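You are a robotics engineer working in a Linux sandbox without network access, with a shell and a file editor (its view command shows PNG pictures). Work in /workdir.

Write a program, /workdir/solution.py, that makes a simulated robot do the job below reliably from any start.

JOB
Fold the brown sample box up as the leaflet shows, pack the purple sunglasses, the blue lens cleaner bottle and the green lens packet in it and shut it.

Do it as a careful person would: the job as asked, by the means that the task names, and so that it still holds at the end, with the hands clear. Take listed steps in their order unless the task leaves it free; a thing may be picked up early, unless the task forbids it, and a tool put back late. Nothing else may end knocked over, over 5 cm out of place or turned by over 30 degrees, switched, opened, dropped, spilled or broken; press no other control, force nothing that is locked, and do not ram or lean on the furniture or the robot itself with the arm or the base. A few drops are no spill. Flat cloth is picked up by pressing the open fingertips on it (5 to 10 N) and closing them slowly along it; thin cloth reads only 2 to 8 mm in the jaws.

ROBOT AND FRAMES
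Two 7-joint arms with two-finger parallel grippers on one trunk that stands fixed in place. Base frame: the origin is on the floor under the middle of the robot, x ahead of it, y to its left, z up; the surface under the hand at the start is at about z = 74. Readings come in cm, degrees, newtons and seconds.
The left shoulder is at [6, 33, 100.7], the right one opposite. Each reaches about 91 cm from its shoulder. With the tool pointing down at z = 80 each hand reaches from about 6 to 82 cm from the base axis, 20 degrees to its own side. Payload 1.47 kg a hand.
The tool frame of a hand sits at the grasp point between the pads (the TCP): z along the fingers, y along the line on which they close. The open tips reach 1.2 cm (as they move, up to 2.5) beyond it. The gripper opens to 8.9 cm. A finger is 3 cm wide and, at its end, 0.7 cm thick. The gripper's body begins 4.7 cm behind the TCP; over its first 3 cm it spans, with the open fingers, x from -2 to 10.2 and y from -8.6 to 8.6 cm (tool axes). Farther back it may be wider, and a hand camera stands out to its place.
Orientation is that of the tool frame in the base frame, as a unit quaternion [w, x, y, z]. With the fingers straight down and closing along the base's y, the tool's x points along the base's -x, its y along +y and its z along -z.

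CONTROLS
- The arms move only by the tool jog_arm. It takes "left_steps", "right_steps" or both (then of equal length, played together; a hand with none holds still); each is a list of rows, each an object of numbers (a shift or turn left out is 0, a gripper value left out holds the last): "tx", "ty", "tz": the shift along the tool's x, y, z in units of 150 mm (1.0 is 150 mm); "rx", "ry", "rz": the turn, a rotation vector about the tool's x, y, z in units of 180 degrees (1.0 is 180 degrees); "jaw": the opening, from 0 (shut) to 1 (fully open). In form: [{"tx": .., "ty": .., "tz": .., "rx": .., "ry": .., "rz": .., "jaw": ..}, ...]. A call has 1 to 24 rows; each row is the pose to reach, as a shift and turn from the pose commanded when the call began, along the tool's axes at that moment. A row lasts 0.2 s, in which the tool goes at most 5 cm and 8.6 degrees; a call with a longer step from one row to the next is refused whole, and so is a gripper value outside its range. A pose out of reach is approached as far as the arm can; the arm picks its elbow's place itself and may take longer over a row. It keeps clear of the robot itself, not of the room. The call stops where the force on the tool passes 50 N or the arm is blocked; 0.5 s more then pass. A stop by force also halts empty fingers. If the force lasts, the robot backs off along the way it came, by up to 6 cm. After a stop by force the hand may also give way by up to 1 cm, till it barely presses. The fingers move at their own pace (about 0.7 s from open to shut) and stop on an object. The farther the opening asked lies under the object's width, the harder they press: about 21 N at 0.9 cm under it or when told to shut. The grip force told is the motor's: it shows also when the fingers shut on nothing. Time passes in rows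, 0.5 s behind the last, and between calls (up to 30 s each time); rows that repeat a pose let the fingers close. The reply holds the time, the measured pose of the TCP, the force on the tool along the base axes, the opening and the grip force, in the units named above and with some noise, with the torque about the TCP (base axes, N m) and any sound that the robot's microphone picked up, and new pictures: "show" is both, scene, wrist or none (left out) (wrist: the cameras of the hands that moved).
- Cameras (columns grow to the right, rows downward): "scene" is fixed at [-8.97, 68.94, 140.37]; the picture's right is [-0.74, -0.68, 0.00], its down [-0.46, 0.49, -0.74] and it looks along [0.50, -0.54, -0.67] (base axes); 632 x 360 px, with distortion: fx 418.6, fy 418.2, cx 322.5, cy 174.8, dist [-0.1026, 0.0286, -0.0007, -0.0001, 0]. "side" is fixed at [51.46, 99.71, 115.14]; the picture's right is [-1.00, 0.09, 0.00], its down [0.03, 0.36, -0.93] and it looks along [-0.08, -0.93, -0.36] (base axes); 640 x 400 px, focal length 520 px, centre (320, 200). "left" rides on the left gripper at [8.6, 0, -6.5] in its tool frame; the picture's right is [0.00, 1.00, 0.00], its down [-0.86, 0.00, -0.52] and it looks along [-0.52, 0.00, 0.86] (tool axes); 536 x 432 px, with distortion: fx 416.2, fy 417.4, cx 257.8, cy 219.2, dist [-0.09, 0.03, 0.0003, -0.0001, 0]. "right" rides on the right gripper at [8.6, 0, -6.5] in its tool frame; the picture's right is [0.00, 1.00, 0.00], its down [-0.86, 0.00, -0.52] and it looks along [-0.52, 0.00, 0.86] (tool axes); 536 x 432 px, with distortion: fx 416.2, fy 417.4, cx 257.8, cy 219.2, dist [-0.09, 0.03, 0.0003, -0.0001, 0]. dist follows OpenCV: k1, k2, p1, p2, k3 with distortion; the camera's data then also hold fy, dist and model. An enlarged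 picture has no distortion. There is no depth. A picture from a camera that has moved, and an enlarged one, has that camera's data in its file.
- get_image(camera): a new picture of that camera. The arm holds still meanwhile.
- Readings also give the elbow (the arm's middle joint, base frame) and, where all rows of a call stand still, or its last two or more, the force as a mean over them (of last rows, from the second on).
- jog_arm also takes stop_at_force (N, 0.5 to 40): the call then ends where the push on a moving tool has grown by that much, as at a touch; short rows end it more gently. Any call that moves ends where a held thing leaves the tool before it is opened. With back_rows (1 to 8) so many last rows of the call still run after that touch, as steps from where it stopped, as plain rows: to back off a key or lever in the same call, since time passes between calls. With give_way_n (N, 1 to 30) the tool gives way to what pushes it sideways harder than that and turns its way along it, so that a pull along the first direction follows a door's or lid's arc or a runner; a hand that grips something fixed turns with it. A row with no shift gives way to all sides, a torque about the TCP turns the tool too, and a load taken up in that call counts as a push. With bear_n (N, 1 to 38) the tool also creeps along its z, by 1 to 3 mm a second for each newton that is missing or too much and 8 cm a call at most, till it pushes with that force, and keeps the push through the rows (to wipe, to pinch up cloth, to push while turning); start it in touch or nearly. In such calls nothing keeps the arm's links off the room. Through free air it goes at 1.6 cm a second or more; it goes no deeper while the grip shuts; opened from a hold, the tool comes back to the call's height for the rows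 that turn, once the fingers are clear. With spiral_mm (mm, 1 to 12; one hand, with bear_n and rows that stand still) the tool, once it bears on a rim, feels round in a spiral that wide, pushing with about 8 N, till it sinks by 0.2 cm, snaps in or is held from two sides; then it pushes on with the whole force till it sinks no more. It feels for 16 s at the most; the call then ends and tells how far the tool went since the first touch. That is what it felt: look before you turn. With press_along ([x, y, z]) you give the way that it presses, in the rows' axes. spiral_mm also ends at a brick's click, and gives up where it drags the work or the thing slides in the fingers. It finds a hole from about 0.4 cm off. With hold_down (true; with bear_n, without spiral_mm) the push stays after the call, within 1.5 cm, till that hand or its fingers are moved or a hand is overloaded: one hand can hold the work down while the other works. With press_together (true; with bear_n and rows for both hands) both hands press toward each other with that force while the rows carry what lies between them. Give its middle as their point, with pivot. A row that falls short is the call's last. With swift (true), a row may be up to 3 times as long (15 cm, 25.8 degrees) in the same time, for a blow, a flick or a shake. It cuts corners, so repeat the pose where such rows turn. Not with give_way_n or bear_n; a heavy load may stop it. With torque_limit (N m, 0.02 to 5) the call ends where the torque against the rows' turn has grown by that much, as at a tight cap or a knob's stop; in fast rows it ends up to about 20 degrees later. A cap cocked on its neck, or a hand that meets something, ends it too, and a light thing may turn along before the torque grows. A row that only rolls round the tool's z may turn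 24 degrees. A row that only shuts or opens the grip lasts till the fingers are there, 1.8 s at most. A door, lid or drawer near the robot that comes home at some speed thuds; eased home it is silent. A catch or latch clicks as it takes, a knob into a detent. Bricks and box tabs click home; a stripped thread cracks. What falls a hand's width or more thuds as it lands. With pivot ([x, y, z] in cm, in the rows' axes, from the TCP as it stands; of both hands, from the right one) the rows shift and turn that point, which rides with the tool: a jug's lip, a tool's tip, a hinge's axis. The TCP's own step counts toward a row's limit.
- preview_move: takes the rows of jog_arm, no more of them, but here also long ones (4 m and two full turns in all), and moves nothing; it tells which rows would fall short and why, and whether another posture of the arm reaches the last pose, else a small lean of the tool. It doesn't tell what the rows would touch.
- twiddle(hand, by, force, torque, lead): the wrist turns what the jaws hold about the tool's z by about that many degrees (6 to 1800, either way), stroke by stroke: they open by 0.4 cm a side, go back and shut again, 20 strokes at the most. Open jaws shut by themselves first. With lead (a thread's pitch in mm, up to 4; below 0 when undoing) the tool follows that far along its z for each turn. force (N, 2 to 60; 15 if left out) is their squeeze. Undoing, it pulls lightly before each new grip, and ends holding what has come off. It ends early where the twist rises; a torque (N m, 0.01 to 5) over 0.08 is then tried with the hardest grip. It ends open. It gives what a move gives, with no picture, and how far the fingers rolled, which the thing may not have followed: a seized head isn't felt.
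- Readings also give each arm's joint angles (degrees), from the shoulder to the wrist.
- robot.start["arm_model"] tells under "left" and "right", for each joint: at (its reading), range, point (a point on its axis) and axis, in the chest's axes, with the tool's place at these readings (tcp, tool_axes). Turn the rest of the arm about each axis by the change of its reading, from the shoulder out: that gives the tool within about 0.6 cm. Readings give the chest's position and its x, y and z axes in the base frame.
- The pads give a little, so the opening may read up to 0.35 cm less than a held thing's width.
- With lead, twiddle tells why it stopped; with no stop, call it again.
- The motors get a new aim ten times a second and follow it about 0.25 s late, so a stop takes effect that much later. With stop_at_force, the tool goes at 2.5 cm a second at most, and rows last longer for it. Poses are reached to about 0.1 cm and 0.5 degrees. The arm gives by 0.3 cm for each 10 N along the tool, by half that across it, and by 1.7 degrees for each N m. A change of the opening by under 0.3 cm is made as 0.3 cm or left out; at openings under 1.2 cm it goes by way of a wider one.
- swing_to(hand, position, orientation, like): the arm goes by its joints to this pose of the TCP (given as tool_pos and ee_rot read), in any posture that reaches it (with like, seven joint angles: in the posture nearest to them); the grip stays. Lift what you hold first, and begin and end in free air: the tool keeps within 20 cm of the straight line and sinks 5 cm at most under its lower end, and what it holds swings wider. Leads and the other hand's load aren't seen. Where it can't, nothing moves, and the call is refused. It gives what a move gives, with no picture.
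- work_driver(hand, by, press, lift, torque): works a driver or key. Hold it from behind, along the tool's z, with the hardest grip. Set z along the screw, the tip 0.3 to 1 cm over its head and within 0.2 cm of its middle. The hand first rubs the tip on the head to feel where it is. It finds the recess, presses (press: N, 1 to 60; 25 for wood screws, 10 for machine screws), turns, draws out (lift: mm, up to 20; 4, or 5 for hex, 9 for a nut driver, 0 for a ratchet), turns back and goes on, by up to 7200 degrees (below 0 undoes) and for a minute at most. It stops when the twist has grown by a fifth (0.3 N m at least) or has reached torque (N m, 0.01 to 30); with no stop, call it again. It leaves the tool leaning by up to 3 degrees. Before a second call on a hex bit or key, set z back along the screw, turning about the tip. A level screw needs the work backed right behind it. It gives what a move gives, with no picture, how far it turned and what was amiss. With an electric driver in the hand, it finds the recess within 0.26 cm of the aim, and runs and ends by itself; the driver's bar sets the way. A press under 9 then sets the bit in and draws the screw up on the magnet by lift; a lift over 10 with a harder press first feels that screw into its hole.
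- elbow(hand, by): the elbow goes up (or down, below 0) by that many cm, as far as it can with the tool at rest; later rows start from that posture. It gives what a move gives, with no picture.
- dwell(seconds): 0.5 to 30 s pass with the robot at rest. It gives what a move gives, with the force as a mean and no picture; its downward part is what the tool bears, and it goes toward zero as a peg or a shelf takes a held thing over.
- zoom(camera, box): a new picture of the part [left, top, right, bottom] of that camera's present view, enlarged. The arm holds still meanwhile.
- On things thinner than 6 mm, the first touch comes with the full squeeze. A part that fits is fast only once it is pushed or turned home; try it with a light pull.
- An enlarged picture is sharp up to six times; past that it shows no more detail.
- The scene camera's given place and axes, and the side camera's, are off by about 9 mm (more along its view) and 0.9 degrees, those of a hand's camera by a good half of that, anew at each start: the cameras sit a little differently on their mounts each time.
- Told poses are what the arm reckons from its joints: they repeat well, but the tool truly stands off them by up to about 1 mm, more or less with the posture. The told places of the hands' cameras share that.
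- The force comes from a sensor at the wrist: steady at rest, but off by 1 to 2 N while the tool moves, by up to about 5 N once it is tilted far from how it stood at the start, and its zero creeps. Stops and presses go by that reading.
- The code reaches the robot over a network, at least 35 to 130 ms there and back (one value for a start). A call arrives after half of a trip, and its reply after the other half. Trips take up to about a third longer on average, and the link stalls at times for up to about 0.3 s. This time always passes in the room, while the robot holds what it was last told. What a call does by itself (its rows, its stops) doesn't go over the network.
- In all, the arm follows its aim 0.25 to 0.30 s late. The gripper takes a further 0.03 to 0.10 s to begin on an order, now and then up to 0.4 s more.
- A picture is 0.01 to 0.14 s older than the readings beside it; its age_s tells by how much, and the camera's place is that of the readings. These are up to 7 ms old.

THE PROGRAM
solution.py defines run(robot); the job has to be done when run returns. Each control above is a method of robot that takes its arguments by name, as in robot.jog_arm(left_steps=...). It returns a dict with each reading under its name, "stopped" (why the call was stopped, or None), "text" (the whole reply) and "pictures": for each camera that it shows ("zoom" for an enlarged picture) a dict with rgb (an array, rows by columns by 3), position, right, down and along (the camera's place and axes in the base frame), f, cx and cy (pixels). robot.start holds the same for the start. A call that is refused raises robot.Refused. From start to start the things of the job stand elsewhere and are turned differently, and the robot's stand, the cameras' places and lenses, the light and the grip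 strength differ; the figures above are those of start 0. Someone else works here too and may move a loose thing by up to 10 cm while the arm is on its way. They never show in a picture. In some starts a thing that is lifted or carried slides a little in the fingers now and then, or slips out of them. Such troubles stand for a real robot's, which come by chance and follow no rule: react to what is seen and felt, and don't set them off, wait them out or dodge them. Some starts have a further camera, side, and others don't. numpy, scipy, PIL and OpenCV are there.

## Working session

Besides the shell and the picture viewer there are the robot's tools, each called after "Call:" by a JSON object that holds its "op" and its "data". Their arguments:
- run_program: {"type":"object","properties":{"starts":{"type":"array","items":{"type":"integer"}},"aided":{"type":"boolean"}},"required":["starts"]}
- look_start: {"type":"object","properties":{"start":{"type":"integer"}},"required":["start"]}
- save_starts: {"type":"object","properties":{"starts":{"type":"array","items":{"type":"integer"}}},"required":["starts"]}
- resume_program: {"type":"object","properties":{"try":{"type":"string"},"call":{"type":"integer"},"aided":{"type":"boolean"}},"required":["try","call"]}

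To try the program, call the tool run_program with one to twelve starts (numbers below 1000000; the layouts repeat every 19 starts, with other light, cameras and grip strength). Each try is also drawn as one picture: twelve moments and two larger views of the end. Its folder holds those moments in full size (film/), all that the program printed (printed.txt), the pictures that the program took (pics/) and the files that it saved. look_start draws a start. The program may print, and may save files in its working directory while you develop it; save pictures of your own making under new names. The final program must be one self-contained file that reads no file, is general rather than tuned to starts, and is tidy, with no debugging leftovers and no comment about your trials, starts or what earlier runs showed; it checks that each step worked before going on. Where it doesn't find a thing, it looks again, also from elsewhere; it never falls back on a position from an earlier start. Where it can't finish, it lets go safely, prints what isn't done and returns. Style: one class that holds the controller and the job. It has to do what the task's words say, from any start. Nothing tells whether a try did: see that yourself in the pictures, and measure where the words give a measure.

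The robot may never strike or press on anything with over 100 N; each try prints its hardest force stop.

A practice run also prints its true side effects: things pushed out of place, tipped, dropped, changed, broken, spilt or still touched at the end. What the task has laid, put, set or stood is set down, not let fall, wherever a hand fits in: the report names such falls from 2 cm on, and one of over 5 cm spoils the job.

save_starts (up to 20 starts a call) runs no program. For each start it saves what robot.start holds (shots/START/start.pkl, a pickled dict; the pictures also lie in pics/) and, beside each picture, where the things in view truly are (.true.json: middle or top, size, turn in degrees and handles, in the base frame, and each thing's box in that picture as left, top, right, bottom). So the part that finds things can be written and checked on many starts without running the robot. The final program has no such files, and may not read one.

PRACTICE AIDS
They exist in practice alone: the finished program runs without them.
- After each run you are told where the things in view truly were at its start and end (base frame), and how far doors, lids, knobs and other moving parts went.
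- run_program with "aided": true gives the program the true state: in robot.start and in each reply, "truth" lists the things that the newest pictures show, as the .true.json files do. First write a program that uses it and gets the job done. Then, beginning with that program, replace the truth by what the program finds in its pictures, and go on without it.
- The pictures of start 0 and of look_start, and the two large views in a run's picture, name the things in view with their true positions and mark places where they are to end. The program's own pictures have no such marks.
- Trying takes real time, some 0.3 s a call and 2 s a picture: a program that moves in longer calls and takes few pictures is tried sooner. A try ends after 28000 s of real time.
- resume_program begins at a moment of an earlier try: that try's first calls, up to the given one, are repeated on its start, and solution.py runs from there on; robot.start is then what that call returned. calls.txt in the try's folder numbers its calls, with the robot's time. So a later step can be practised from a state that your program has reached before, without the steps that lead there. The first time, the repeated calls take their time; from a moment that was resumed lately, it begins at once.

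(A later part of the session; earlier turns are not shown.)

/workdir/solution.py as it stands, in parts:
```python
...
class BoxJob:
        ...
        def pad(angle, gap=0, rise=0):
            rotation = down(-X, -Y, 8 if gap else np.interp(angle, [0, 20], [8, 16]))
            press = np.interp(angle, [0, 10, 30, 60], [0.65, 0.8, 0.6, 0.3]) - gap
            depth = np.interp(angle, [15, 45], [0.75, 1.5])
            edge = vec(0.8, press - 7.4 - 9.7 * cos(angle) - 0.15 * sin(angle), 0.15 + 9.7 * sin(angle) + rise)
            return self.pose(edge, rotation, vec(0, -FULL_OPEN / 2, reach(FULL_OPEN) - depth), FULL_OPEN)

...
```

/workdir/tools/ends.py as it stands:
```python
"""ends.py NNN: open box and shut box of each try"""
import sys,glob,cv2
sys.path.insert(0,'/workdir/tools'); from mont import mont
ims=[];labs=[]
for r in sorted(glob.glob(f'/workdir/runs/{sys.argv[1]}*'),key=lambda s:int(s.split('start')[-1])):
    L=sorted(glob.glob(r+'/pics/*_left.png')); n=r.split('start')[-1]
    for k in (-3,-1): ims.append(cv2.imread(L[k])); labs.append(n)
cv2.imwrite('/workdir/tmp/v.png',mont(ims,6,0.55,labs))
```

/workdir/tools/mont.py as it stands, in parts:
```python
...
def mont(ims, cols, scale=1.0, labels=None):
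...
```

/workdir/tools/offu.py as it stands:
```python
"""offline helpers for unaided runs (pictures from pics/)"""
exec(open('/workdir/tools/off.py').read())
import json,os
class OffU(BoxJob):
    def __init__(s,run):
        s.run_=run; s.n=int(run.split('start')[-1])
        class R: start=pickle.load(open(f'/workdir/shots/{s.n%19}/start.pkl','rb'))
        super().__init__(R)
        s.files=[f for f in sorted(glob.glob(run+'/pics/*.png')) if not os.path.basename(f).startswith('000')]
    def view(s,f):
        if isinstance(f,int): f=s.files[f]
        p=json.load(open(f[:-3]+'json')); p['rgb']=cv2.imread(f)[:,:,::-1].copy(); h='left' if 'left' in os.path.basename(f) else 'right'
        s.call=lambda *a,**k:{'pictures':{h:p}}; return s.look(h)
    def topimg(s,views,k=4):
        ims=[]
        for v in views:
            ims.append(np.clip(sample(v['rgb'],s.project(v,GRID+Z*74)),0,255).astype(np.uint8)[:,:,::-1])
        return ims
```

View /workdir/tmp/v1.png

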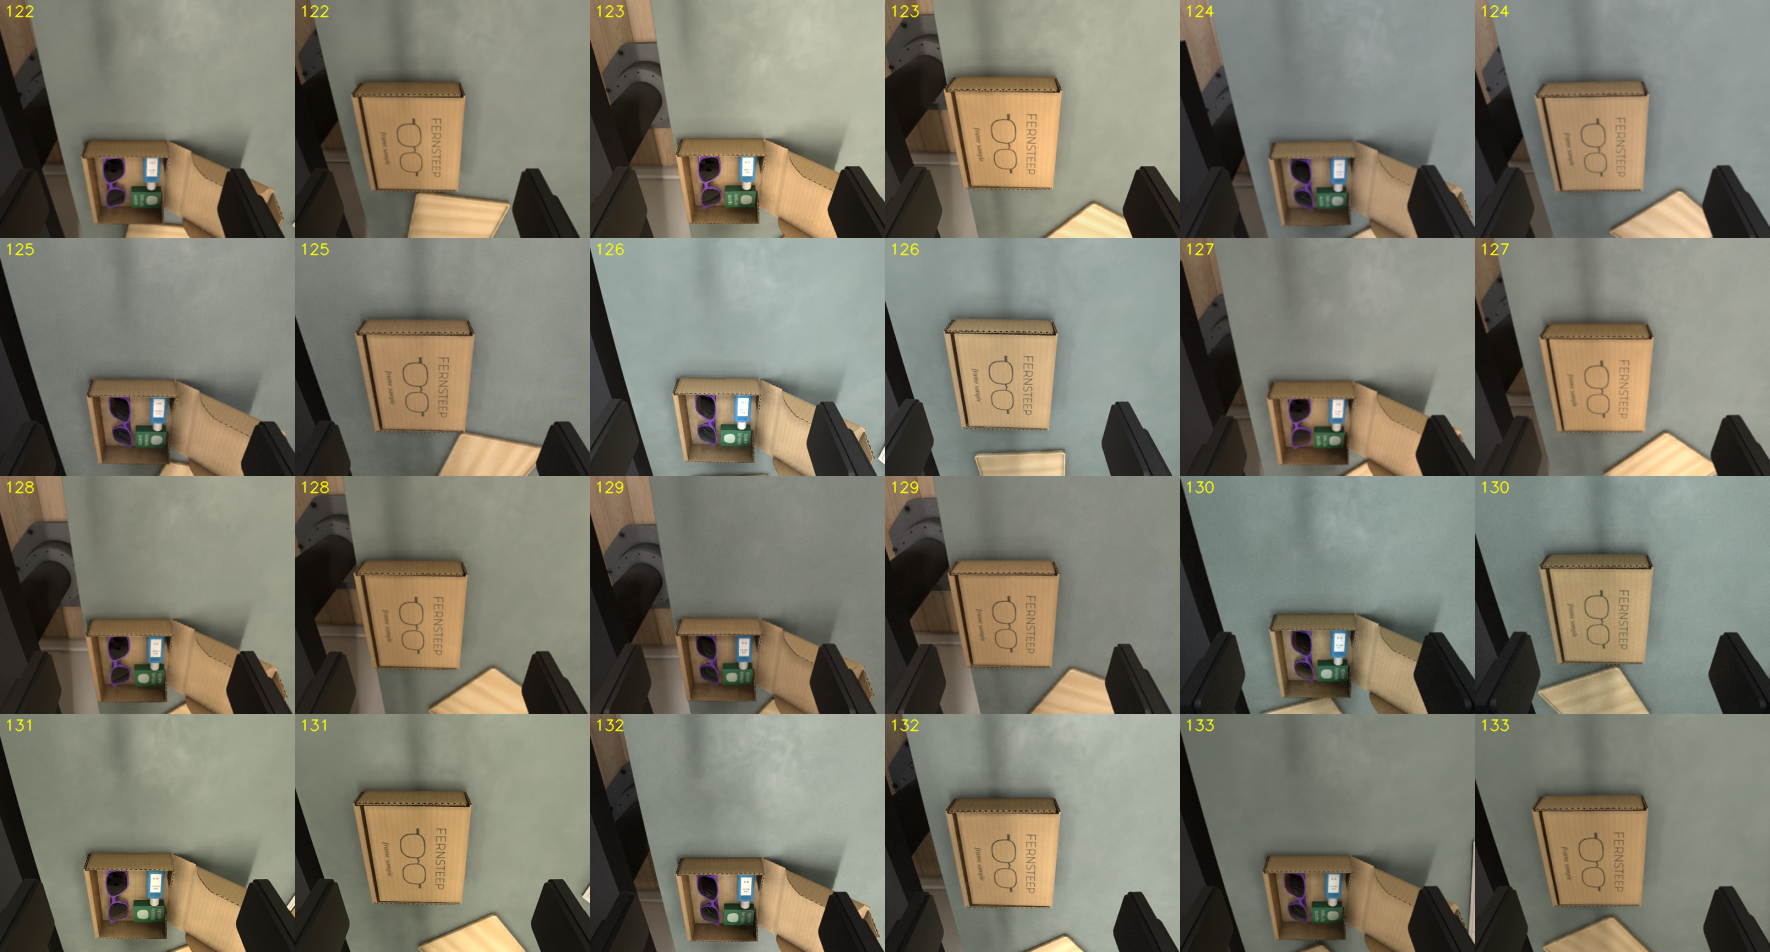

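View /workdir/tmp/v2.png

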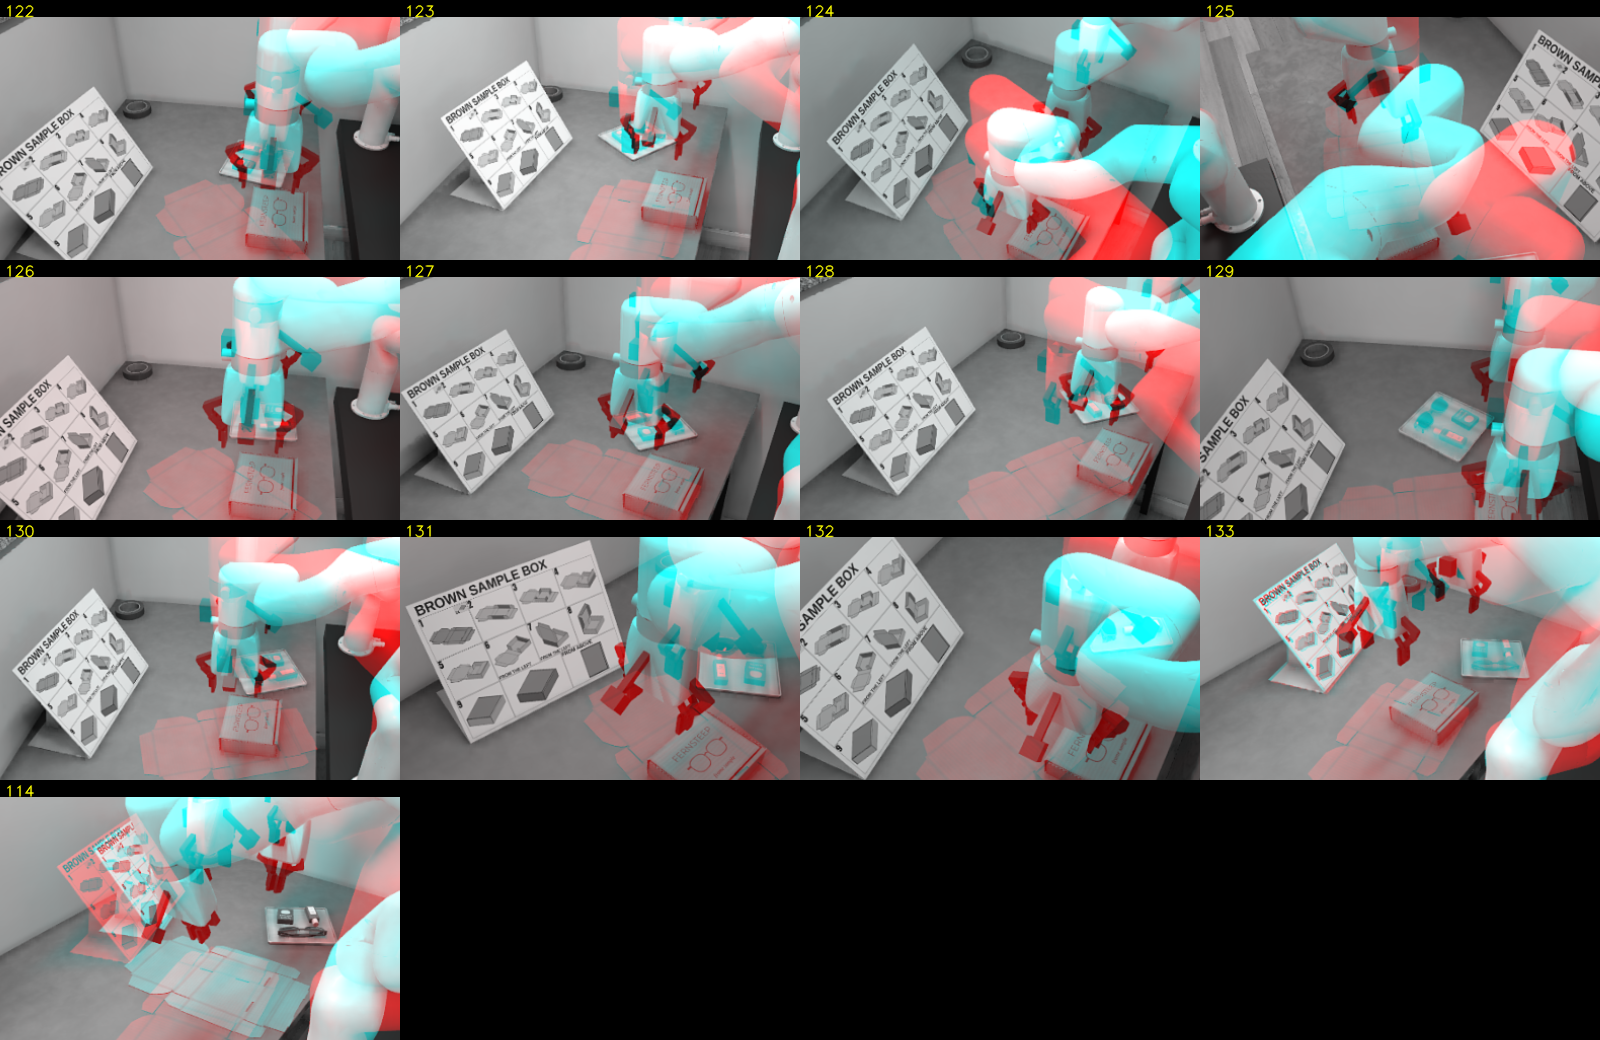

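Call:
{"op": "run_program", "data": {"starts": [134,135,136,137,138,139,140]}}

```text
start 134: the program ran to its end; ended at 747 s after 390 calls; force stops 0; side effects: none; picture: runs/073_start134/film.png
truly, at the start (base frame, cm): brown sample box middle [52.1, 23.2, 74.1], turned -51.0 degrees; purple sunglasses middle [53.1, -16.9, 76.3], turned -165.0 degrees; brown sample box inside top [52.3, 23.3, 74.3], turned -51.0 degrees; blue lens cleaner bottle middle [55.4, -7.7, 75.6], turned -162.0 degrees; green lens packet middle [47.2, -9.7, 75.4], turned -171.0 degrees; purple sunglasses inner arm middle [53.7, -17.8, 75.2], turned to -0.0 degrees (shut 0.0, open 86.0); goods tray middle [51.9, -12.2, 74.5], turned -166.0 degrees; brown sample box left front ear middle [37.2, 25.7, 74.1], turned to -0.0 degrees (shut 90.0, open 0.0); brown sample box left side middle [44.9, 32.0, 74.1], turned to 0.0 degrees (shut 90.0, open 0.0); brown sample box front wall middle [44.7, 17.0, 74.1], turned to -0.0 degrees (shut 90.0, open 0.0); brown sample box wall top middle [42.7, 15.4, 74.1], turned to -0.0 degrees (shut 90.0, open 0.0); brown sample box inner wall middle [40.7, 13.8, 74.1], turned to 0.0 degrees (shut 90.0, open 0.0); brown sample box left back ear middle [52.3, 38.1, 74.1], turned to 0.0 degrees (shut 90.0, open 0.0); brown sample box back wall middle [59.6, 29.3, 74.1], turned to -0.0 degrees (shut 90.0, open 0.0); brown sample box right front ear middle [51.7, 8.1, 74.1], turned to -0.0 degrees (shut 90.0, open 0.0); brown sample box right side middle [59.4, 14.3, 74.1], turned to 0.0 degrees (shut 90.0, open 0.0)
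truly, at the end (base frame, cm): brown sample box middle [39.0, 14.0, 74.1], turned -91.0 degrees; purple sunglasses middle [36.4, 14.4, 76.1], turned 89.0 degrees; brown sample box inside top [39.2, 14.0, 74.3], turned -91.0 degrees; blue lens cleaner bottle middle [43.5, 16.5, 75.4], turned 179.0 degrees; green lens packet middle [42.2, 9.2, 75.2], turned -91.0 degrees; brown sample box left lid wing middle [39.5, 22.5, 76.9], turned to 96.4 degrees (shut 90.0, open 0.0); brown sample box right lid wing middle [39.3, 5.5, 76.9], turned to 95.1 degrees (shut 90.0, open 0.0); brown sample box left side middle [39.1, 23.2, 76.4], turned to 90.5 degrees (shut 90.0, open 0.0); brown sample box right side middle [38.9, 4.9, 76.4], turned to 90.2 degrees (shut 90.0, open 0.0); brown sample box left back ear middle [46.1, 20.5, 76.4], turned to 90.8 degrees (shut 90.0, open 0.0); brown sample box right back ear middle [45.9, 7.4, 76.4], turned to 90.8 degrees (shut 90.0, open 0.0); brown sample box lid middle [39.7, 14.0, 78.6], turned to 93.4 degrees (shut 90.0, open 0.0); brown sample box left front ear middle [32.0, 20.4, 76.4], turned to 89.6 degrees (shut 90.0, open 0.0); brown sample box right front ear middle [31.8, 7.8, 76.4], turned to 89.6 degrees (shut 90.0, open 0.0); brown sample box wall top middle [31.9, 14.1, 78.7], turned to 86.6 degrees (shut 90.0, open 0.0); brown sample box back wall middle [46.5, 13.9, 76.4], turned to 87.4 degrees (shut 90.0, open 0.0)
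truly, parts that move: purple sunglasses inner arm turns from 0 (shut) to 86 (open) degrees: -0 at the start, -0 to 0.1 on the way, -0 at the end; brown sample box left front ear turns from 90 (shut) to 0 (open) degrees: -0 at the start, -55.9 to 141.7 on the way, 89.6 at the end; brown sample box left side turns from 90 (shut) to 0 (open) degrees: 0 at the start, 0 to 153.8 on the way, 90.5 at the end; brown sample box front wall turns from 90 (shut) to 0 (open) degrees: -0 at the start, -0 to 91.1 on the way, 89.3 at the end; brown sample box wall top turns from 90 (shut) to 0 (open) degrees: -0 at the start, -0 to 98.2 on the way, 86.6 at the end; brown sample box inner wall turns from 90 (shut) to 0 (open) degrees: 0 at the start, 0 to 109.3 on the way, 92.5 at the end; brown sample box left back ear turns from 90 (shut) to 0 (open) degrees: 0 at the start, -55.9 to 159.9 on the way, 90.8 at the end; brown sample box back wall turns from 90 (shut) to 0 (open) degrees: -0 at the start, -1.4 to 90.7 on the way, 87.4 at the end
transfer is broken off: the grip missed
The box is folded, packed and shut.

start 135: the program ran to its end; ended at 742 s after 368 calls; force stops 0; side effects: none; picture: runs/073_start135/film.png
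truly, at the start (base frame, cm): brown sample box middle [40.7, 22.7, 74.1], turned -87.0 degrees; purple sunglasses middle [40.6, -3.6, 76.3], turned 30.0 degrees; brown sample box inside top [40.8, 22.7, 74.3], turned -87.0 degrees; blue lens cleaner bottle middle [40.7, -13.1, 75.6], turned 33.0 degrees; green lens packet middle [48.2, -9.0, 75.4], turned 24.0 degrees; brown sample box right side middle [41.2, 11.3, 74.1], turned to 0.0 degrees (shut 90.0, open 0.0); brown sample box back wall middle [50.3, 23.1, 74.1], turned to -0.0 degrees (shut 90.0, open 0.0); brown sample box front wall middle [31.0, 22.2, 74.1], turned to -0.0 degrees (shut 90.0, open 0.0); brown sample box right back ear middle [50.8, 11.7, 74.1], turned to 0.0 degrees (shut 90.0, open 0.0); brown sample box wall top middle [28.4, 22.1, 74.1], turned to -0.0 degrees (shut 90.0, open 0.0); brown sample box left side middle [40.2, 34.1, 74.1], turned to 0.0 degrees (shut 90.0, open 0.0); brown sample box right front ear middle [31.2, 10.8, 74.1], turned to -0.0 degrees (shut 90.0, open 0.0); goods tray middle [42.9, -7.9, 74.5], turned 29.0 degrees; purple sunglasses inner arm middle [39.8, -2.9, 75.2], turned to -0.0 degrees (shut 0.0, open 86.0); brown sample box inner wall middle [25.9, 22.0, 74.1], turned to 0.0 degrees (shut 90.0, open 0.0); purple sunglasses outer arm middle [40.3, -2.6, 74.8], turned to 0.6 degrees (shut 0.0, open 86.0)
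truly, at the end (base frame, cm): brown sample box middle [37.9, 19.5, 74.1], turned -90.0 degrees; purple sunglasses middle [35.2, 19.5, 76.1], turned -88.0 degrees; brown sample box inside top [38.1, 19.5, 74.3], turned -90.0 degrees; blue lens cleaner bottle middle [42.3, 22.4, 75.4], turned -180.0 degrees; green lens packet middle [41.2, 14.9, 75.2], turned 90.0 degrees; brown sample box right lid wing middle [38.4, 11.0, 76.9], turned to 96.3 degrees (shut 90.0, open 0.0); brown sample box left lid wing middle [38.3, 28.1, 76.9], turned to 95.9 degrees (shut 90.0, open 0.0); brown sample box right side middle [37.9, 10.4, 76.4], turned to 89.9 degrees (shut 90.0, open 0.0); brown sample box left side middle [37.9, 28.7, 76.4], turned to 90.5 degrees (shut 90.0, open 0.0); brown sample box right back ear middle [45.0, 12.9, 76.4], turned to 90.8 degrees (shut 90.0, open 0.0); brown sample box left back ear middle [44.9, 26.1, 76.4], turned to 91.2 degrees (shut 90.0, open 0.0); brown sample box lid middle [38.6, 19.5, 78.6], turned to 93.4 degrees (shut 90.0, open 0.0); brown sample box right front ear middle [30.8, 13.2, 76.4], turned to 89.6 degrees (shut 90.0, open 0.0); brown sample box left front ear middle [30.8, 25.8, 76.4], turned to 89.6 degrees (shut 90.0, open 0.0); brown sample box wall top middle [30.8, 19.5, 78.6], turned to 91.4 degrees (shut 90.0, open 0.0); brown sample box back wall middle [45.4, 19.5, 76.4], turned to 87.4 degrees (shut 90.0, open 0.0)
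truly, parts that move: brown sample box right side turns from 90 (shut) to 0 (open) degrees: 0 at the start, 0 to 150.1 on the way, 89.9 at the end; brown sample box back wall turns from 90 (shut) to 0 (open) degrees: -0 at the start, -1.4 to 90.7 on the way, 87.4 at the end; brown sample box front wall turns from 90 (shut) to 0 (open) degrees: -0 at the start, -0 to 90.8 on the way, 89.3 at the end; brown sample box right back ear turns from 90 (shut) to 0 (open) degrees: 0 at the start, -42.3 to 159.1 on the way, 90.8 at the end; brown sample box wall top turns from 90 (shut) to 0 (open) degrees: -0 at the start, -0 to 98.1 on the way, 91.4 at the end; brown sample box left side turns from 90 (shut) to 0 (open) degrees: 0 at the start, 0 to 152.9 on the way, 90.5 at the end; brown sample box right front ear turns from 90 (shut) to 0 (open) degrees: -0 at the start, -42.3 to 142.8 on the way, 89.6 at the end; purple sunglasses inner arm turns from 0 (shut) to 86 (open) degrees: -0 at the start, -0 to 0.1 on the way, -0 at the end
The box is folded, packed and shut.

start 136: the program ran to its end; ended at 743 s after 368 calls; force stops 0; side effects: none; picture: runs/073_start136/film.png
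truly, at the start (base frame, cm): brown sample box middle [49.2, 25.2, 74.1], turned -111.0 degrees; purple sunglasses middle [54.7, -4.9, 76.3], turned -58.0 degrees; brown sample box inside top [49.3, 25.1, 74.3], turned -111.0 degrees; blue lens cleaner bottle middle [45.1, -5.5, 75.6], turned -54.0 degrees; green lens packet middle [49.5, -12.7, 75.4], turned -63.0 degrees; goods tray middle [50.4, -7.5, 74.5], turned -58.0 degrees; purple sunglasses inner arm middle [55.3, -4.1, 75.2], turned to -0.0 degrees (shut 0.0, open 86.0); purple sunglasses outer arm middle [55.6, -4.7, 74.8], turned to 0.6 degrees (shut 0.0, open 86.0); brown sample box right front ear middle [35.9, 18.0, 74.1], turned to -0.0 degrees (shut 90.0, open 0.0); brown sample box front wall middle [40.1, 28.6, 74.1], turned to -0.0 degrees (shut 90.0, open 0.0); brown sample box right side middle [45.2, 14.5, 74.1], turned to 0.0 degrees (shut 90.0, open 0.0); brown sample box wall top middle [37.7, 29.5, 74.1], turned to -0.0 degrees (shut 90.0, open 0.0); brown sample box inner wall middle [35.3, 30.4, 74.1], turned to 0.0 degrees (shut 90.0, open 0.0); brown sample box right back ear middle [54.2, 11.1, 74.1], turned to 0.0 degrees (shut 90.0, open 0.0); brown sample box back wall middle [58.2, 21.8, 74.1], turned to -0.0 degrees (shut 90.0, open 0.0); brown sample box left front ear middle [43.9, 39.4, 74.1], turned to -0.0 degrees (shut 90.0, open 0.0)
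truly, at the end (base frame, cm): brown sample box middle [38.9, 19.6, 74.1], turned -91.0 degrees; purple sunglasses middle [36.2, 19.9, 76.1], turned -90.0 degrees; brown sample box inside top [39.1, 19.6, 74.3], turned -91.0 degrees; blue lens cleaner bottle middle [43.4, 22.2, 75.4], turned 180.0 degrees; green lens packet middle [42.1, 14.8, 75.2], turned -90.0 degrees; brown sample box right lid wing middle [39.3, 11.1, 76.9], turned to 95.8 degrees (shut 90.0, open 0.0); brown sample box left lid wing middle [39.5, 28.2, 76.9], turned to 94.1 degrees (shut 90.0, open 0.0); brown sample box right side middle [38.9, 10.5, 76.4], turned to 90.3 degrees (shut 90.0, open 0.0); brown sample box left side middle [39.0, 28.7, 76.4], turned to 90.4 degrees (shut 90.0, open 0.0); brown sample box right back ear middle [45.9, 13.0, 76.4], turned to 91.1 degrees (shut 90.0, open 0.0); brown sample box left back ear middle [46.0, 26.1, 76.4], turned to 91.1 degrees (shut 90.0, open 0.0); brown sample box lid middle [39.6, 19.6, 78.6], turned to 93.2 degrees (shut 90.0, open 0.0); brown sample box right front ear middle [31.8, 13.4, 76.4], turned to 89.6 degrees (shut 90.0, open 0.0); brown sample box left front ear middle [31.9, 26.0, 76.4], turned to 89.6 degrees (shut 90.0, open 0.0); brown sample box wall top middle [31.8, 19.7, 78.6], turned to 92.0 degrees (shut 90.0, open 0.0); brown sample box back wall middle [46.5, 19.5, 76.4], turned to 87.4 degrees (shut 90.0, open 0.0)
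truly, parts that move: purple sunglasses inner arm turns from 0 (shut) to 86 (open) degrees: -0 at the start, -0 to 0.1 on the way, -0 at the end; purple sunglasses outer arm turns from 0 (shut) to 86 (open) degrees: 0.6 at the start, 0.6 to 1.1 on the way, 0.7 at the end; brown sample box right front ear turns from 90 (shut) to 0 (open) degrees: -0 at the start, -37.1 to 141.8 on the way, 89.6 at the end; brown sample box front wall turns from 90 (shut) to 0 (open) degrees: -0 at the start, -0 to 91 on the way, 89.4 at the end; brown sample box right side turns from 90 (shut) to 0 (open) degrees: 0 at the start, 0 to 148.8 on the way, 90.3 at the end; brown sample box wall top turns from 90 (shut) to 0 (open) degrees: -0 at the start, -0 to 98.2 on the way, 92 at the end; brown sample box inner wall turns from 90 (shut) to 0 (open) degrees: 0 at the start, 0 to 109.3 on the way, 87.1 at the end; brown sample box right back ear turns from 90 (shut) to 0 (open) degrees: 0 at the start, -37 to 159.9 on the way, 91.1 at the end
The box is folded, packed and shut.

start 137: the program ran to its end; ended at 713 s after 371 calls; force stops 0; side effects: none; picture: runs/073_start137/film.png
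truly, at the start (base frame, cm): brown sample box middle [37.3, 5.4, 74.1], turned -91.0 degrees; purple sunglasses middle [44.3, -25.7, 76.3], turned 115.0 degrees; brown sample box inside top [37.5, 5.4, 74.3], turned -91.0 degrees; blue lens cleaner bottle middle [53.8, -26.3, 75.6], turned 118.0 degrees; green lens packet middle [50.3, -18.5, 75.4], turned 109.0 degrees; brown sample box left back ear middle [47.1, 16.7, 74.1], turned to 0.0 degrees (shut 90.0, open 0.0); brown sample box left side middle [37.5, 16.9, 74.1], turned to 0.0 degrees (shut 90.0, open 0.0); brown sample box back wall middle [47.0, 5.3, 74.1], turned to -0.0 degrees (shut 90.0, open 0.0); brown sample box left lid wing middle [56.6, 15.6, 74.1], turned to 0.0 degrees (shut 90.0, open 0.0); brown sample box lid middle [56.1, 5.2, 74.1], turned to 0.0 degrees (shut 90.0, open 0.0); goods tray middle [48.8, -23.6, 74.5], turned 114.0 degrees; purple sunglasses outer arm middle [43.3, -25.8, 74.8], turned to 0.6 degrees (shut 0.0, open 86.0); brown sample box left front ear middle [27.5, 17.0, 74.1], turned to -0.0 degrees (shut 90.0, open 0.0); brown sample box front wall middle [27.6, 5.6, 74.1], turned to -0.0 degrees (shut 90.0, open 0.0); brown sample box right back ear middle [46.8, -6.1, 74.1], turned to 0.0 degrees (shut 90.0, open 0.0); brown sample box right side middle [37.1, -6.0, 74.1], turned to 0.0 degrees (shut 90.0, open 0.0)
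truly, at the end (base frame, cm): brown sample box middle [37.7, 11.8, 74.1], turned -90.0 degrees; purple sunglasses middle [35.1, 12.1, 76.1], turned 90.0 degrees; brown sample box inside top [37.9, 11.8, 74.3], turned -90.0 degrees; blue lens cleaner bottle middle [42.3, 14.8, 75.4], turned 180.0 degrees; green lens packet middle [41.1, 7.1, 75.2], turned 90.0 degrees; brown sample box left lid wing middle [38.1, 20.3, 76.9], turned to 95.9 degrees (shut 90.0, open 0.0); brown sample box right lid wing middle [38.1, 3.3, 76.9], turned to 96.0 degrees (shut 90.0, open 0.0); brown sample box left side middle [37.7, 20.9, 76.4], turned to 90.5 degrees (shut 90.0, open 0.0); brown sample box right side middle [37.7, 2.6, 76.4], turned to 90.4 degrees (shut 90.0, open 0.0); brown sample box left back ear middle [44.7, 18.4, 76.4], turned to 90.9 degrees (shut 90.0, open 0.0); brown sample box right back ear middle [44.7, 5.2, 76.4], turned to 91.0 degrees (shut 90.0, open 0.0); brown sample box lid middle [38.4, 11.8, 78.6], turned to 93.3 degrees (shut 90.0, open 0.0); brown sample box left front ear middle [30.6, 18.1, 76.4], turned to 89.6 degrees (shut 90.0, open 0.0); brown sample box right front ear middle [30.6, 5.5, 76.4], turned to 89.6 degrees (shut 90.0, open 0.0); brown sample box wall top middle [30.6, 11.8, 78.6], turned to 91.3 degrees (shut 90.0, open 0.0); brown sample box back wall middle [45.2, 11.8, 76.4], turned to 87.4 degrees (shut 90.0, open 0.0)
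truly, parts that move: brown sample box left back ear turns from 90 (shut) to 0 (open) degrees: 0 at the start, -56.5 to 157.9 on the way, 90.9 at the end; brown sample box left side turns from 90 (shut) to 0 (open) degrees: 0 at the start, 0 to 154 on the way, 90.5 at the end; brown sample box back wall turns from 90 (shut) to 0 (open) degrees: -0 at the start, -1.4 to 90.7 on the way, 87.4 at the end; brown sample box left lid wing turns from 90 (shut) to 0 (open) degrees: 0 at the start, 0 to 172 on the way, 95.9 at the end; brown sample box lid turns from 90 (shut) to 0 (open) degrees: 0 at the start, -0.5 to 93.3 on the way, 93.3 at the end; purple sunglasses outer arm turns from 0 (shut) to 86 (open) degrees: 0.6 at the start, 0.2 to 1 on the way, 0.7 at the end; brown sample box left front ear turns from 90 (shut) to 0 (open) degrees: -0 at the start, -56.5 to 144.8 on the way, 89.6 at the end; brown sample box front wall turns from 90 (shut) to 0 (open) degrees: -0 at the start, -0 to 90.8 on the way, 89.3 at the end
The box is folded, packed and shut.

start 138: the program ran to its end; ended at 823 s after 417 calls; force stops 1, the hardest at 50 N; side effects: none; picture: runs/073_start138/film.png
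truly, at the start (base frame, cm): brown sample box middle [46.0, 26.7, 74.1], turned -4.0 degrees; purple sunglasses middle [55.0, -9.7, 76.3], turned -35.0 degrees; brown sample box inside top [46.0, 26.9, 74.3], turned -4.0 degrees; blue lens cleaner bottle middle [46.4, -13.9, 75.6], turned -31.0 degrees; green lens packet middle [53.3, -18.8, 75.4], turned -40.0 degrees; goods tray middle [52.1, -13.7, 74.5], turned -35.0 degrees; purple sunglasses inner arm middle [55.3, -8.6, 75.2], turned to -0.0 degrees (shut 0.0, open 86.0); purple sunglasses outer arm middle [55.8, -9.0, 74.8], turned to 0.6 degrees (shut 0.0, open 86.0); brown sample box front wall middle [45.3, 17.1, 74.1], turned to -0.0 degrees (shut 90.0, open 0.0); brown sample box wall top middle [45.1, 14.5, 74.1], turned to -0.0 degrees (shut 90.0, open 0.0); brown sample box left side middle [34.6, 27.6, 74.1], turned to 0.0 degrees (shut 90.0, open 0.0); brown sample box left front ear middle [33.9, 17.7, 74.1], turned to -0.0 degrees (shut 90.0, open 0.0); brown sample box inner wall middle [44.9, 11.9, 74.1], turned to 0.0 degrees (shut 90.0, open 0.0); brown sample box back wall middle [46.8, 36.4, 74.1], turned to -0.0 degrees (shut 90.0, open 0.0); brown sample box right side middle [57.4, 25.8, 74.1], turned to 0.0 degrees (shut 90.0, open 0.0); brown sample box right front ear middle [56.6, 15.9, 74.1], turned to -0.0 degrees (shut 90.0, open 0.0)
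truly, at the end (base frame, cm): brown sample box middle [37.5, 14.1, 74.1], turned -90.0 degrees; purple sunglasses middle [34.8, 14.1, 76.1], turned -89.0 degrees; brown sample box inside top [37.7, 14.1, 74.3], turned -90.0 degrees; blue lens cleaner bottle middle [41.9, 16.8, 75.4], turned -180.0 degrees; green lens packet middle [40.7, 9.4, 75.2], turned -89.0 degrees; brown sample box left lid wing middle [37.9, 22.7, 76.9], turned to 93.8 degrees (shut 90.0, open 0.0); brown sample box right lid wing middle [37.9, 5.6, 76.9], turned to 95.2 degrees (shut 90.0, open 0.0); brown sample box left side middle [37.5, 23.3, 76.4], turned to 89.2 degrees (shut 90.0, open 0.0); brown sample box right side middle [37.5, 5.0, 76.4], turned to 89.2 degrees (shut 90.0, open 0.0); brown sample box right back ear middle [44.5, 7.5, 76.4], turned to 91.8 degrees (shut 90.0, open 0.0); brown sample box left back ear middle [44.5, 20.8, 76.4], turned to 91.6 degrees (shut 90.0, open 0.0); brown sample box lid middle [38.2, 14.1, 78.6], turned to 93.2 degrees (shut 90.0, open 0.0); brown sample box left front ear middle [30.4, 20.5, 76.4], turned to 89.6 degrees (shut 90.0, open 0.0); brown sample box right front ear middle [30.4, 7.8, 76.4], turned to 89.6 degrees (shut 90.0, open 0.0); brown sample box wall top middle [30.4, 14.1, 78.7], turned to 88.1 degrees (shut 90.0, open 0.0); brown sample box back wall middle [45.0, 14.2, 76.4], turned to 87.5 degrees (shut 90.0, open 0.0)
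truly, parts that move: purple sunglasses inner arm turns from 0 (shut) to 86 (open) degrees: -0 at the start, -0 to 0.1 on the way, -0 at the end; purple sunglasses outer arm turns from 0 (shut) to 86 (open) degrees: 0.6 at the start, 0.5 to 1 on the way, 0.7 at the end; brown sample box front wall turns from 90 (shut) to 0 (open) degrees: -0 at the start, -0 to 91.1 on the way, 89.3 at the end; brown sample box wall top turns from 90 (shut) to 0 (open) degrees: -0 at the start, -0 to 98.2 on the way, 88.1 at the end; brown sample box left side turns from 90 (shut) to 0 (open) degrees: 0 at the start, 0 to 153.2 on the way, 89.2 at the end; brown sample box left front ear turns from 90 (shut) to 0 (open) degrees: -0 at the start, -53.9 to 140.9 on the way, 89.6 at the end; brown sample box inner wall turns from 90 (shut) to 0 (open) degrees: 0 at the start, -0.1 to 109.9 on the way, 91 at the end; brown sample box back wall turns from 90 (shut) to 0 (open) degrees: -0 at the start, -1.4 to 90.7 on the way, 87.5 at the end
lock_front is broken off: stopped in row 2 (left hand): the force on the tool passed its limit at 50 N (the readings are from after the stop); the commanded pose is now the measured one
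The box is folded, packed and shut.

start 139: the program ran to its end; ended at 744 s after 401 calls; force stops 0; side effects: none; picture: runs/073_start139/film.png
truly, at the start (base frame, cm): brown sample box middle [39.5, 20.3, 74.1], turned -36.0 degrees; purple sunglasses middle [49.9, -20.3, 76.3], turned 156.0 degrees; brown sample box inside top [39.6, 20.5, 74.3], turned -36.0 degrees; blue lens cleaner bottle middle [57.4, -14.4, 75.6], turned 160.0 degrees; green lens packet middle [49.7, -10.9, 75.4], turned 151.0 degrees; purple sunglasses inner arm middle [49.7, -21.3, 75.2], turned to -0.0 degrees (shut 0.0, open 86.0); purple sunglasses outer arm middle [49.2, -21.0, 74.8], turned to 0.6 degrees (shut 0.0, open 86.0); goods tray middle [51.9, -15.8, 74.5], turned 156.0 degrees; brown sample box front wall middle [33.8, 12.5, 74.1], turned to -0.0 degrees (shut 90.0, open 0.0); brown sample box wall top middle [32.2, 10.5, 74.1], turned to -0.0 degrees (shut 90.0, open 0.0); brown sample box inner wall middle [30.7, 8.4, 74.1], turned to 0.0 degrees (shut 90.0, open 0.0); brown sample box right front ear middle [42.8, 5.6, 74.1], turned to -0.0 degrees (shut 90.0, open 0.0); brown sample box right side middle [48.7, 13.5, 74.1], turned to 0.0 degrees (shut 90.0, open 0.0); brown sample box left front ear middle [24.5, 19.1, 74.1], turned to -0.0 degrees (shut 90.0, open 0.0); brown sample box left side middle [30.3, 27.1, 74.1], turned to 0.0 degrees (shut 90.0, open 0.0); brown sample box back wall middle [45.3, 28.1, 74.1], turned to -0.0 degrees (shut 90.0, open 0.0)
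truly, at the end (base frame, cm): brown sample box middle [37.4, 12.0, 74.1], turned -90.0 degrees; purple sunglasses middle [34.8, 12.2, 76.1], turned 89.0 degrees; brown sample box inside top [37.6, 12.0, 74.3], turned -90.0 degrees; blue lens cleaner bottle middle [41.8, 14.6, 75.4], turned 180.0 degrees; green lens packet middle [40.7, 7.2, 75.2], turned -90.0 degrees; brown sample box right lid wing middle [37.8, 3.4, 76.8], turned to 93.6 degrees (shut 90.0, open 0.0); brown sample box left lid wing middle [37.9, 20.5, 76.8], turned to 93.7 degrees (shut 90.0, open 0.0); brown sample box right side middle [37.4, 2.8, 76.4], turned to 89.7 degrees (shut 90.0, open 0.0); brown sample box left side middle [37.5, 21.1, 76.4], turned to 90.4 degrees (shut 90.0, open 0.0); brown sample box right back ear middle [44.4, 5.3, 76.4], turned to 90.2 degrees (shut 90.0, open 0.0); brown sample box left back ear middle [44.5, 18.5, 76.4], turned to 90.3 degrees (shut 90.0, open 0.0); brown sample box lid middle [38.1, 12.0, 78.5], turned to 94.2 degrees (shut 90.0, open 0.0); brown sample box right front ear middle [30.3, 5.7, 76.4], turned to 89.6 degrees (shut 90.0, open 0.0); brown sample box left front ear middle [30.4, 18.3, 76.4], turned to 89.6 degrees (shut 90.0, open 0.0); brown sample box wall top middle [30.3, 12.0, 78.6], turned to 91.7 degrees (shut 90.0, open 0.0); brown sample box back wall middle [44.9, 11.9, 76.4], turned to 87.4 degrees (shut 90.0, open 0.0)
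truly, parts that move: purple sunglasses inner arm turns from 0 (shut) to 86 (open) degrees: -0 at the start, -0 to 0.1 on the way, -0 at the end; purple sunglasses outer arm turns from 0 (shut) to 86 (open) degrees: 0.6 at the start, 0.3 to 1.1 on the way, 0.7 at the end; brown sample box front wall turns from 90 (shut) to 0 (open) degrees: -0 at the start, -0 to 91 on the way, 89.4 at the end; brown sample box wall top turns from 90 (shut) to 0 (open) degrees: -0 at the start, -0 to 98.2 on the way, 91.7 at the end; brown sample box inner wall turns from 90 (shut) to 0 (open) degrees: 0 at the start, -0.1 to 109.2 on the way, 87.4 at the end; brown sample box right front ear turns from 90 (shut) to 0 (open) degrees: -0 at the start, -42.7 to 143.2 on the way, 89.6 at the end; brown sample box right side turns from 90 (shut) to 0 (open) degrees: 0 at the start, 0 to 150.2 on the way, 89.7 at the end; brown sample box left front ear turns from 90 (shut) to 0 (open) degrees: -0 at the start, -56.8 to 141.9 on the way, 89.6 at the end
transfer is broken off: a finger came down on something
The box is folded, packed and shut.

start 140: the program ran to its end; ended at 724 s after 371 calls; force stops 0; side effects: none; picture: runs/073_start140/film.png
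truly, at the start (base frame, cm): brown sample box middle [41.4, 15.5, 74.1], turned -92.0 degrees; purple sunglasses middle [33.6, -15.5, 76.3], turned 104.0 degrees; brown sample box inside top [41.6, 15.5, 74.3], turned -92.0 degrees; blue lens cleaner bottle middle [42.9, -17.9, 75.6], turned 108.0 degrees; green lens packet middle [40.9, -9.7, 75.4], turned 99.0 degrees; brown sample box left back ear middle [51.3, 26.6, 74.1], turned to 0.0 degrees (shut 90.0, open 0.0); brown sample box left side middle [41.7, 26.9, 74.1], turned to 0.0 degrees (shut 90.0, open 0.0); brown sample box back wall middle [51.1, 15.3, 74.1], turned to -0.0 degrees (shut 90.0, open 0.0); brown sample box left lid wing middle [60.8, 25.4, 74.1], turned to 0.0 degrees (shut 90.0, open 0.0); brown sample box lid middle [60.2, 15.0, 74.1], turned to 0.0 degrees (shut 90.0, open 0.0); brown sample box left front ear middle [31.8, 27.2, 74.1], turned to -0.0 degrees (shut 90.0, open 0.0); brown sample box front wall middle [31.7, 15.8, 74.1], turned to -0.0 degrees (shut 90.0, open 0.0); brown sample box right back ear middle [50.7, 3.9, 74.1], turned to 0.0 degrees (shut 90.0, open 0.0); brown sample box wall top middle [29.1, 15.9, 74.1], turned to -0.0 degrees (shut 90.0, open 0.0); brown sample box right side middle [41.1, 4.1, 74.1], turned to 0.0 degrees (shut 90.0, open 0.0); purple sunglasses inner arm middle [32.7, -16.1, 75.2], turned to -0.0 degrees (shut 0.0, open 86.0)
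truly, at the end (base frame, cm): brown sample box middle [37.8, 12.3, 74.1], turned -91.0 degrees; purple sunglasses middle [35.3, 12.6, 76.1], turned 89.0 degrees; blue lens cleaner bottle middle [42.3, 15.0, 75.4], turned 179.0 degrees; green lens packet middle [41.2, 7.4, 75.2], turned 88.0 degrees; brown sample box right lid wing middle [38.1, 3.7, 76.7], turned to 93.9 degrees (shut 90.0, open 0.0); brown sample box left lid wing middle [38.3, 20.8, 76.7], turned to 95.5 degrees (shut 90.0, open 0.0); brown sample box left side middle [37.9, 21.4, 76.4], turned to 89.9 degrees (shut 90.0, open 0.0); brown sample box right side middle [37.7, 3.1, 76.4], turned to 90.3 degrees (shut 90.0, open 0.0); brown sample box right back ear middle [44.7, 5.6, 76.4], turned to 90.9 degrees (shut 90.0, open 0.0); brown sample box left back ear middle [44.9, 18.8, 76.4], turned to 90.6 degrees (shut 90.0, open 0.0); brown sample box lid middle [38.5, 12.3, 78.4], turned to 94.3 degrees (shut 90.0, open 0.0); brown sample box left front ear middle [30.8, 18.7, 76.4], turned to 89.6 degrees (shut 90.0, open 0.0); brown sample box wall top middle [30.7, 12.4, 78.7], turned to 87.7 degrees (shut 90.0, open 0.0); brown sample box back wall middle [45.3, 12.2, 76.4], turned to 87.4 degrees (shut 90.0, open 0.0); brown sample box lid flap middle [31.5, 12.4, 76.4], turned to 85.3 degrees (shut 90.0, open 0.0); brown sample box inner wall middle [31.0, 12.4, 76.5], turned to 91.4 degrees (shut 90.0, open 0.0)
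truly, parts that move: brown sample box left back ear turns from 90 (shut) to 0 (open) degrees: 0 at the start, -47.1 to 159.6 on the way, 90.6 at the end; brown sample box left side turns from 90 (shut) to 0 (open) degrees: 0 at the start, 0 to 151.3 on the way, 89.9 at the end; brown sample box back wall turns from 90 (shut) to 0 (open) degrees: -0 at the start, -1.4 to 90.7 on the way, 87.4 at the end; brown sample box left lid wing turns from 90 (shut) to 0 (open) degrees: 0 at the start, 0 to 172 on the way, 95.5 at the end; brown sample box lid turns from 90 (shut) to 0 (open) degrees: 0 at the start, -0.5 to 94.3 on the way, 94.3 at the end; brown sample box left front ear turns from 90 (shut) to 0 (open) degrees: -0 at the start, -47.1 to 144.2 on the way, 89.6 at the end; brown sample box front wall turns from 90 (shut) to 0 (open) degrees: -0 at the start, -0 to 90.8 on the way, 89.3 at the end; brown sample box right back ear turns from 90 (shut) to 0 (open) degrees: 0 at the start, -52.3 to 159.7 on the way, 90.9 at the end
The box is folded, packed and shut.
```

```bash
cd /workdir && python3 tools/ends.py 073 && cp tmp/v.png tmp/v1.png && python3 - <<'EOF'
import glob,cv2,sys,numpy as np
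sys.path.insert(0,'/workdir/tools'); from mont import mont
ims=[];labs=[]
for r in sorted(glob.glob('/workdir/runs/073*')):
    F=sorted(glob.glob(r+'/film/*.png'))
    g=[cv2.imread(f,0) for f in (F[0],F[11])]
    ims.append(np.dstack([g[1],g[1],g[0]])); labs.append(r[-3:])
a=cv2.imread('/workdir/tmp/v1.png'); b=mont(ims,4,0.69,labs)
w=max(a.shape[1],b.shape[1]); pad=lambda i:np.pad(i,((0,0),(0,w-i.shape[1]),(0,0)))
cv2.imwrite('/workdir/tmp/v.png',np.vstack([pad(a),pad(b)]))
EOF
cat > tmp/a.py <<'EOF'
exec(open('tools/offu.py').read())
o=OffU('/workdir/runs/072_start133'); F=sorted(glob.glob(o.run_+'/film/*.png')); a,b=[cv2.imread(f,0).astype(np.float32) for f in (F[0],F[11])]
print('leaflet shift px',cv2.phaseCorrelate(a[60:130,160:215],b[60:130,160:215]))
EOF
python3 tmp/a.py; md5sum solution.py runs/072_start133/solution.py runs/073_start140/solution.py; grep -c '^class ' solution.py; grep -n '#' solution.py | cut -c1-130; grep -h "broken off" runs/07[23]*/printed.txt | cut -c1-60 | sort | uniq -c
```

```text
leaflet shift px ((-1.7692188196178904, -0.4596494095179011), 0.90849632885721)
f46527bd474b041fba58f9c11131de4c  solution.py
f46527bd474b041fba58f9c11131de4c  runs/072_start133/solution.py
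f46527bd474b041fba58f9c11131de4c  runs/073_start140/solution.py
1
120:# hues, strength: the tint of its body. length, width, heights: that body's outline and between which heights it holds.
121:# cap: how far a white cap stands out. grips: where along its length it may be held.
122:# place, way: where the body's middle goes in the box, and how its length runs there.
234:    # ---------------------------------------------------------------- arms
460:    # ---------------------------------------------------------------- eyes
680:    # ---------------------------------------------------------------- laying the blank out
791:    # ---------------------------------------------------------------- folding the tray of the box
1032:    # ---------------------------------------------------------------- folding the lid
1147:    # ---------------------------------------------------------------- packing
1381:    # ---------------------------------------------------------------- shutting
1446:    # ---------------------------------------------------------------- the job
      1 fold_side is broken off: stopped in row 7 (left hand): the f
      2 lock_front is broken off: stopped in row 2 (left hand): the 
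      3 transfer is broken off: a finger came down on something
      2 transfer is broken off: the grip missed
```

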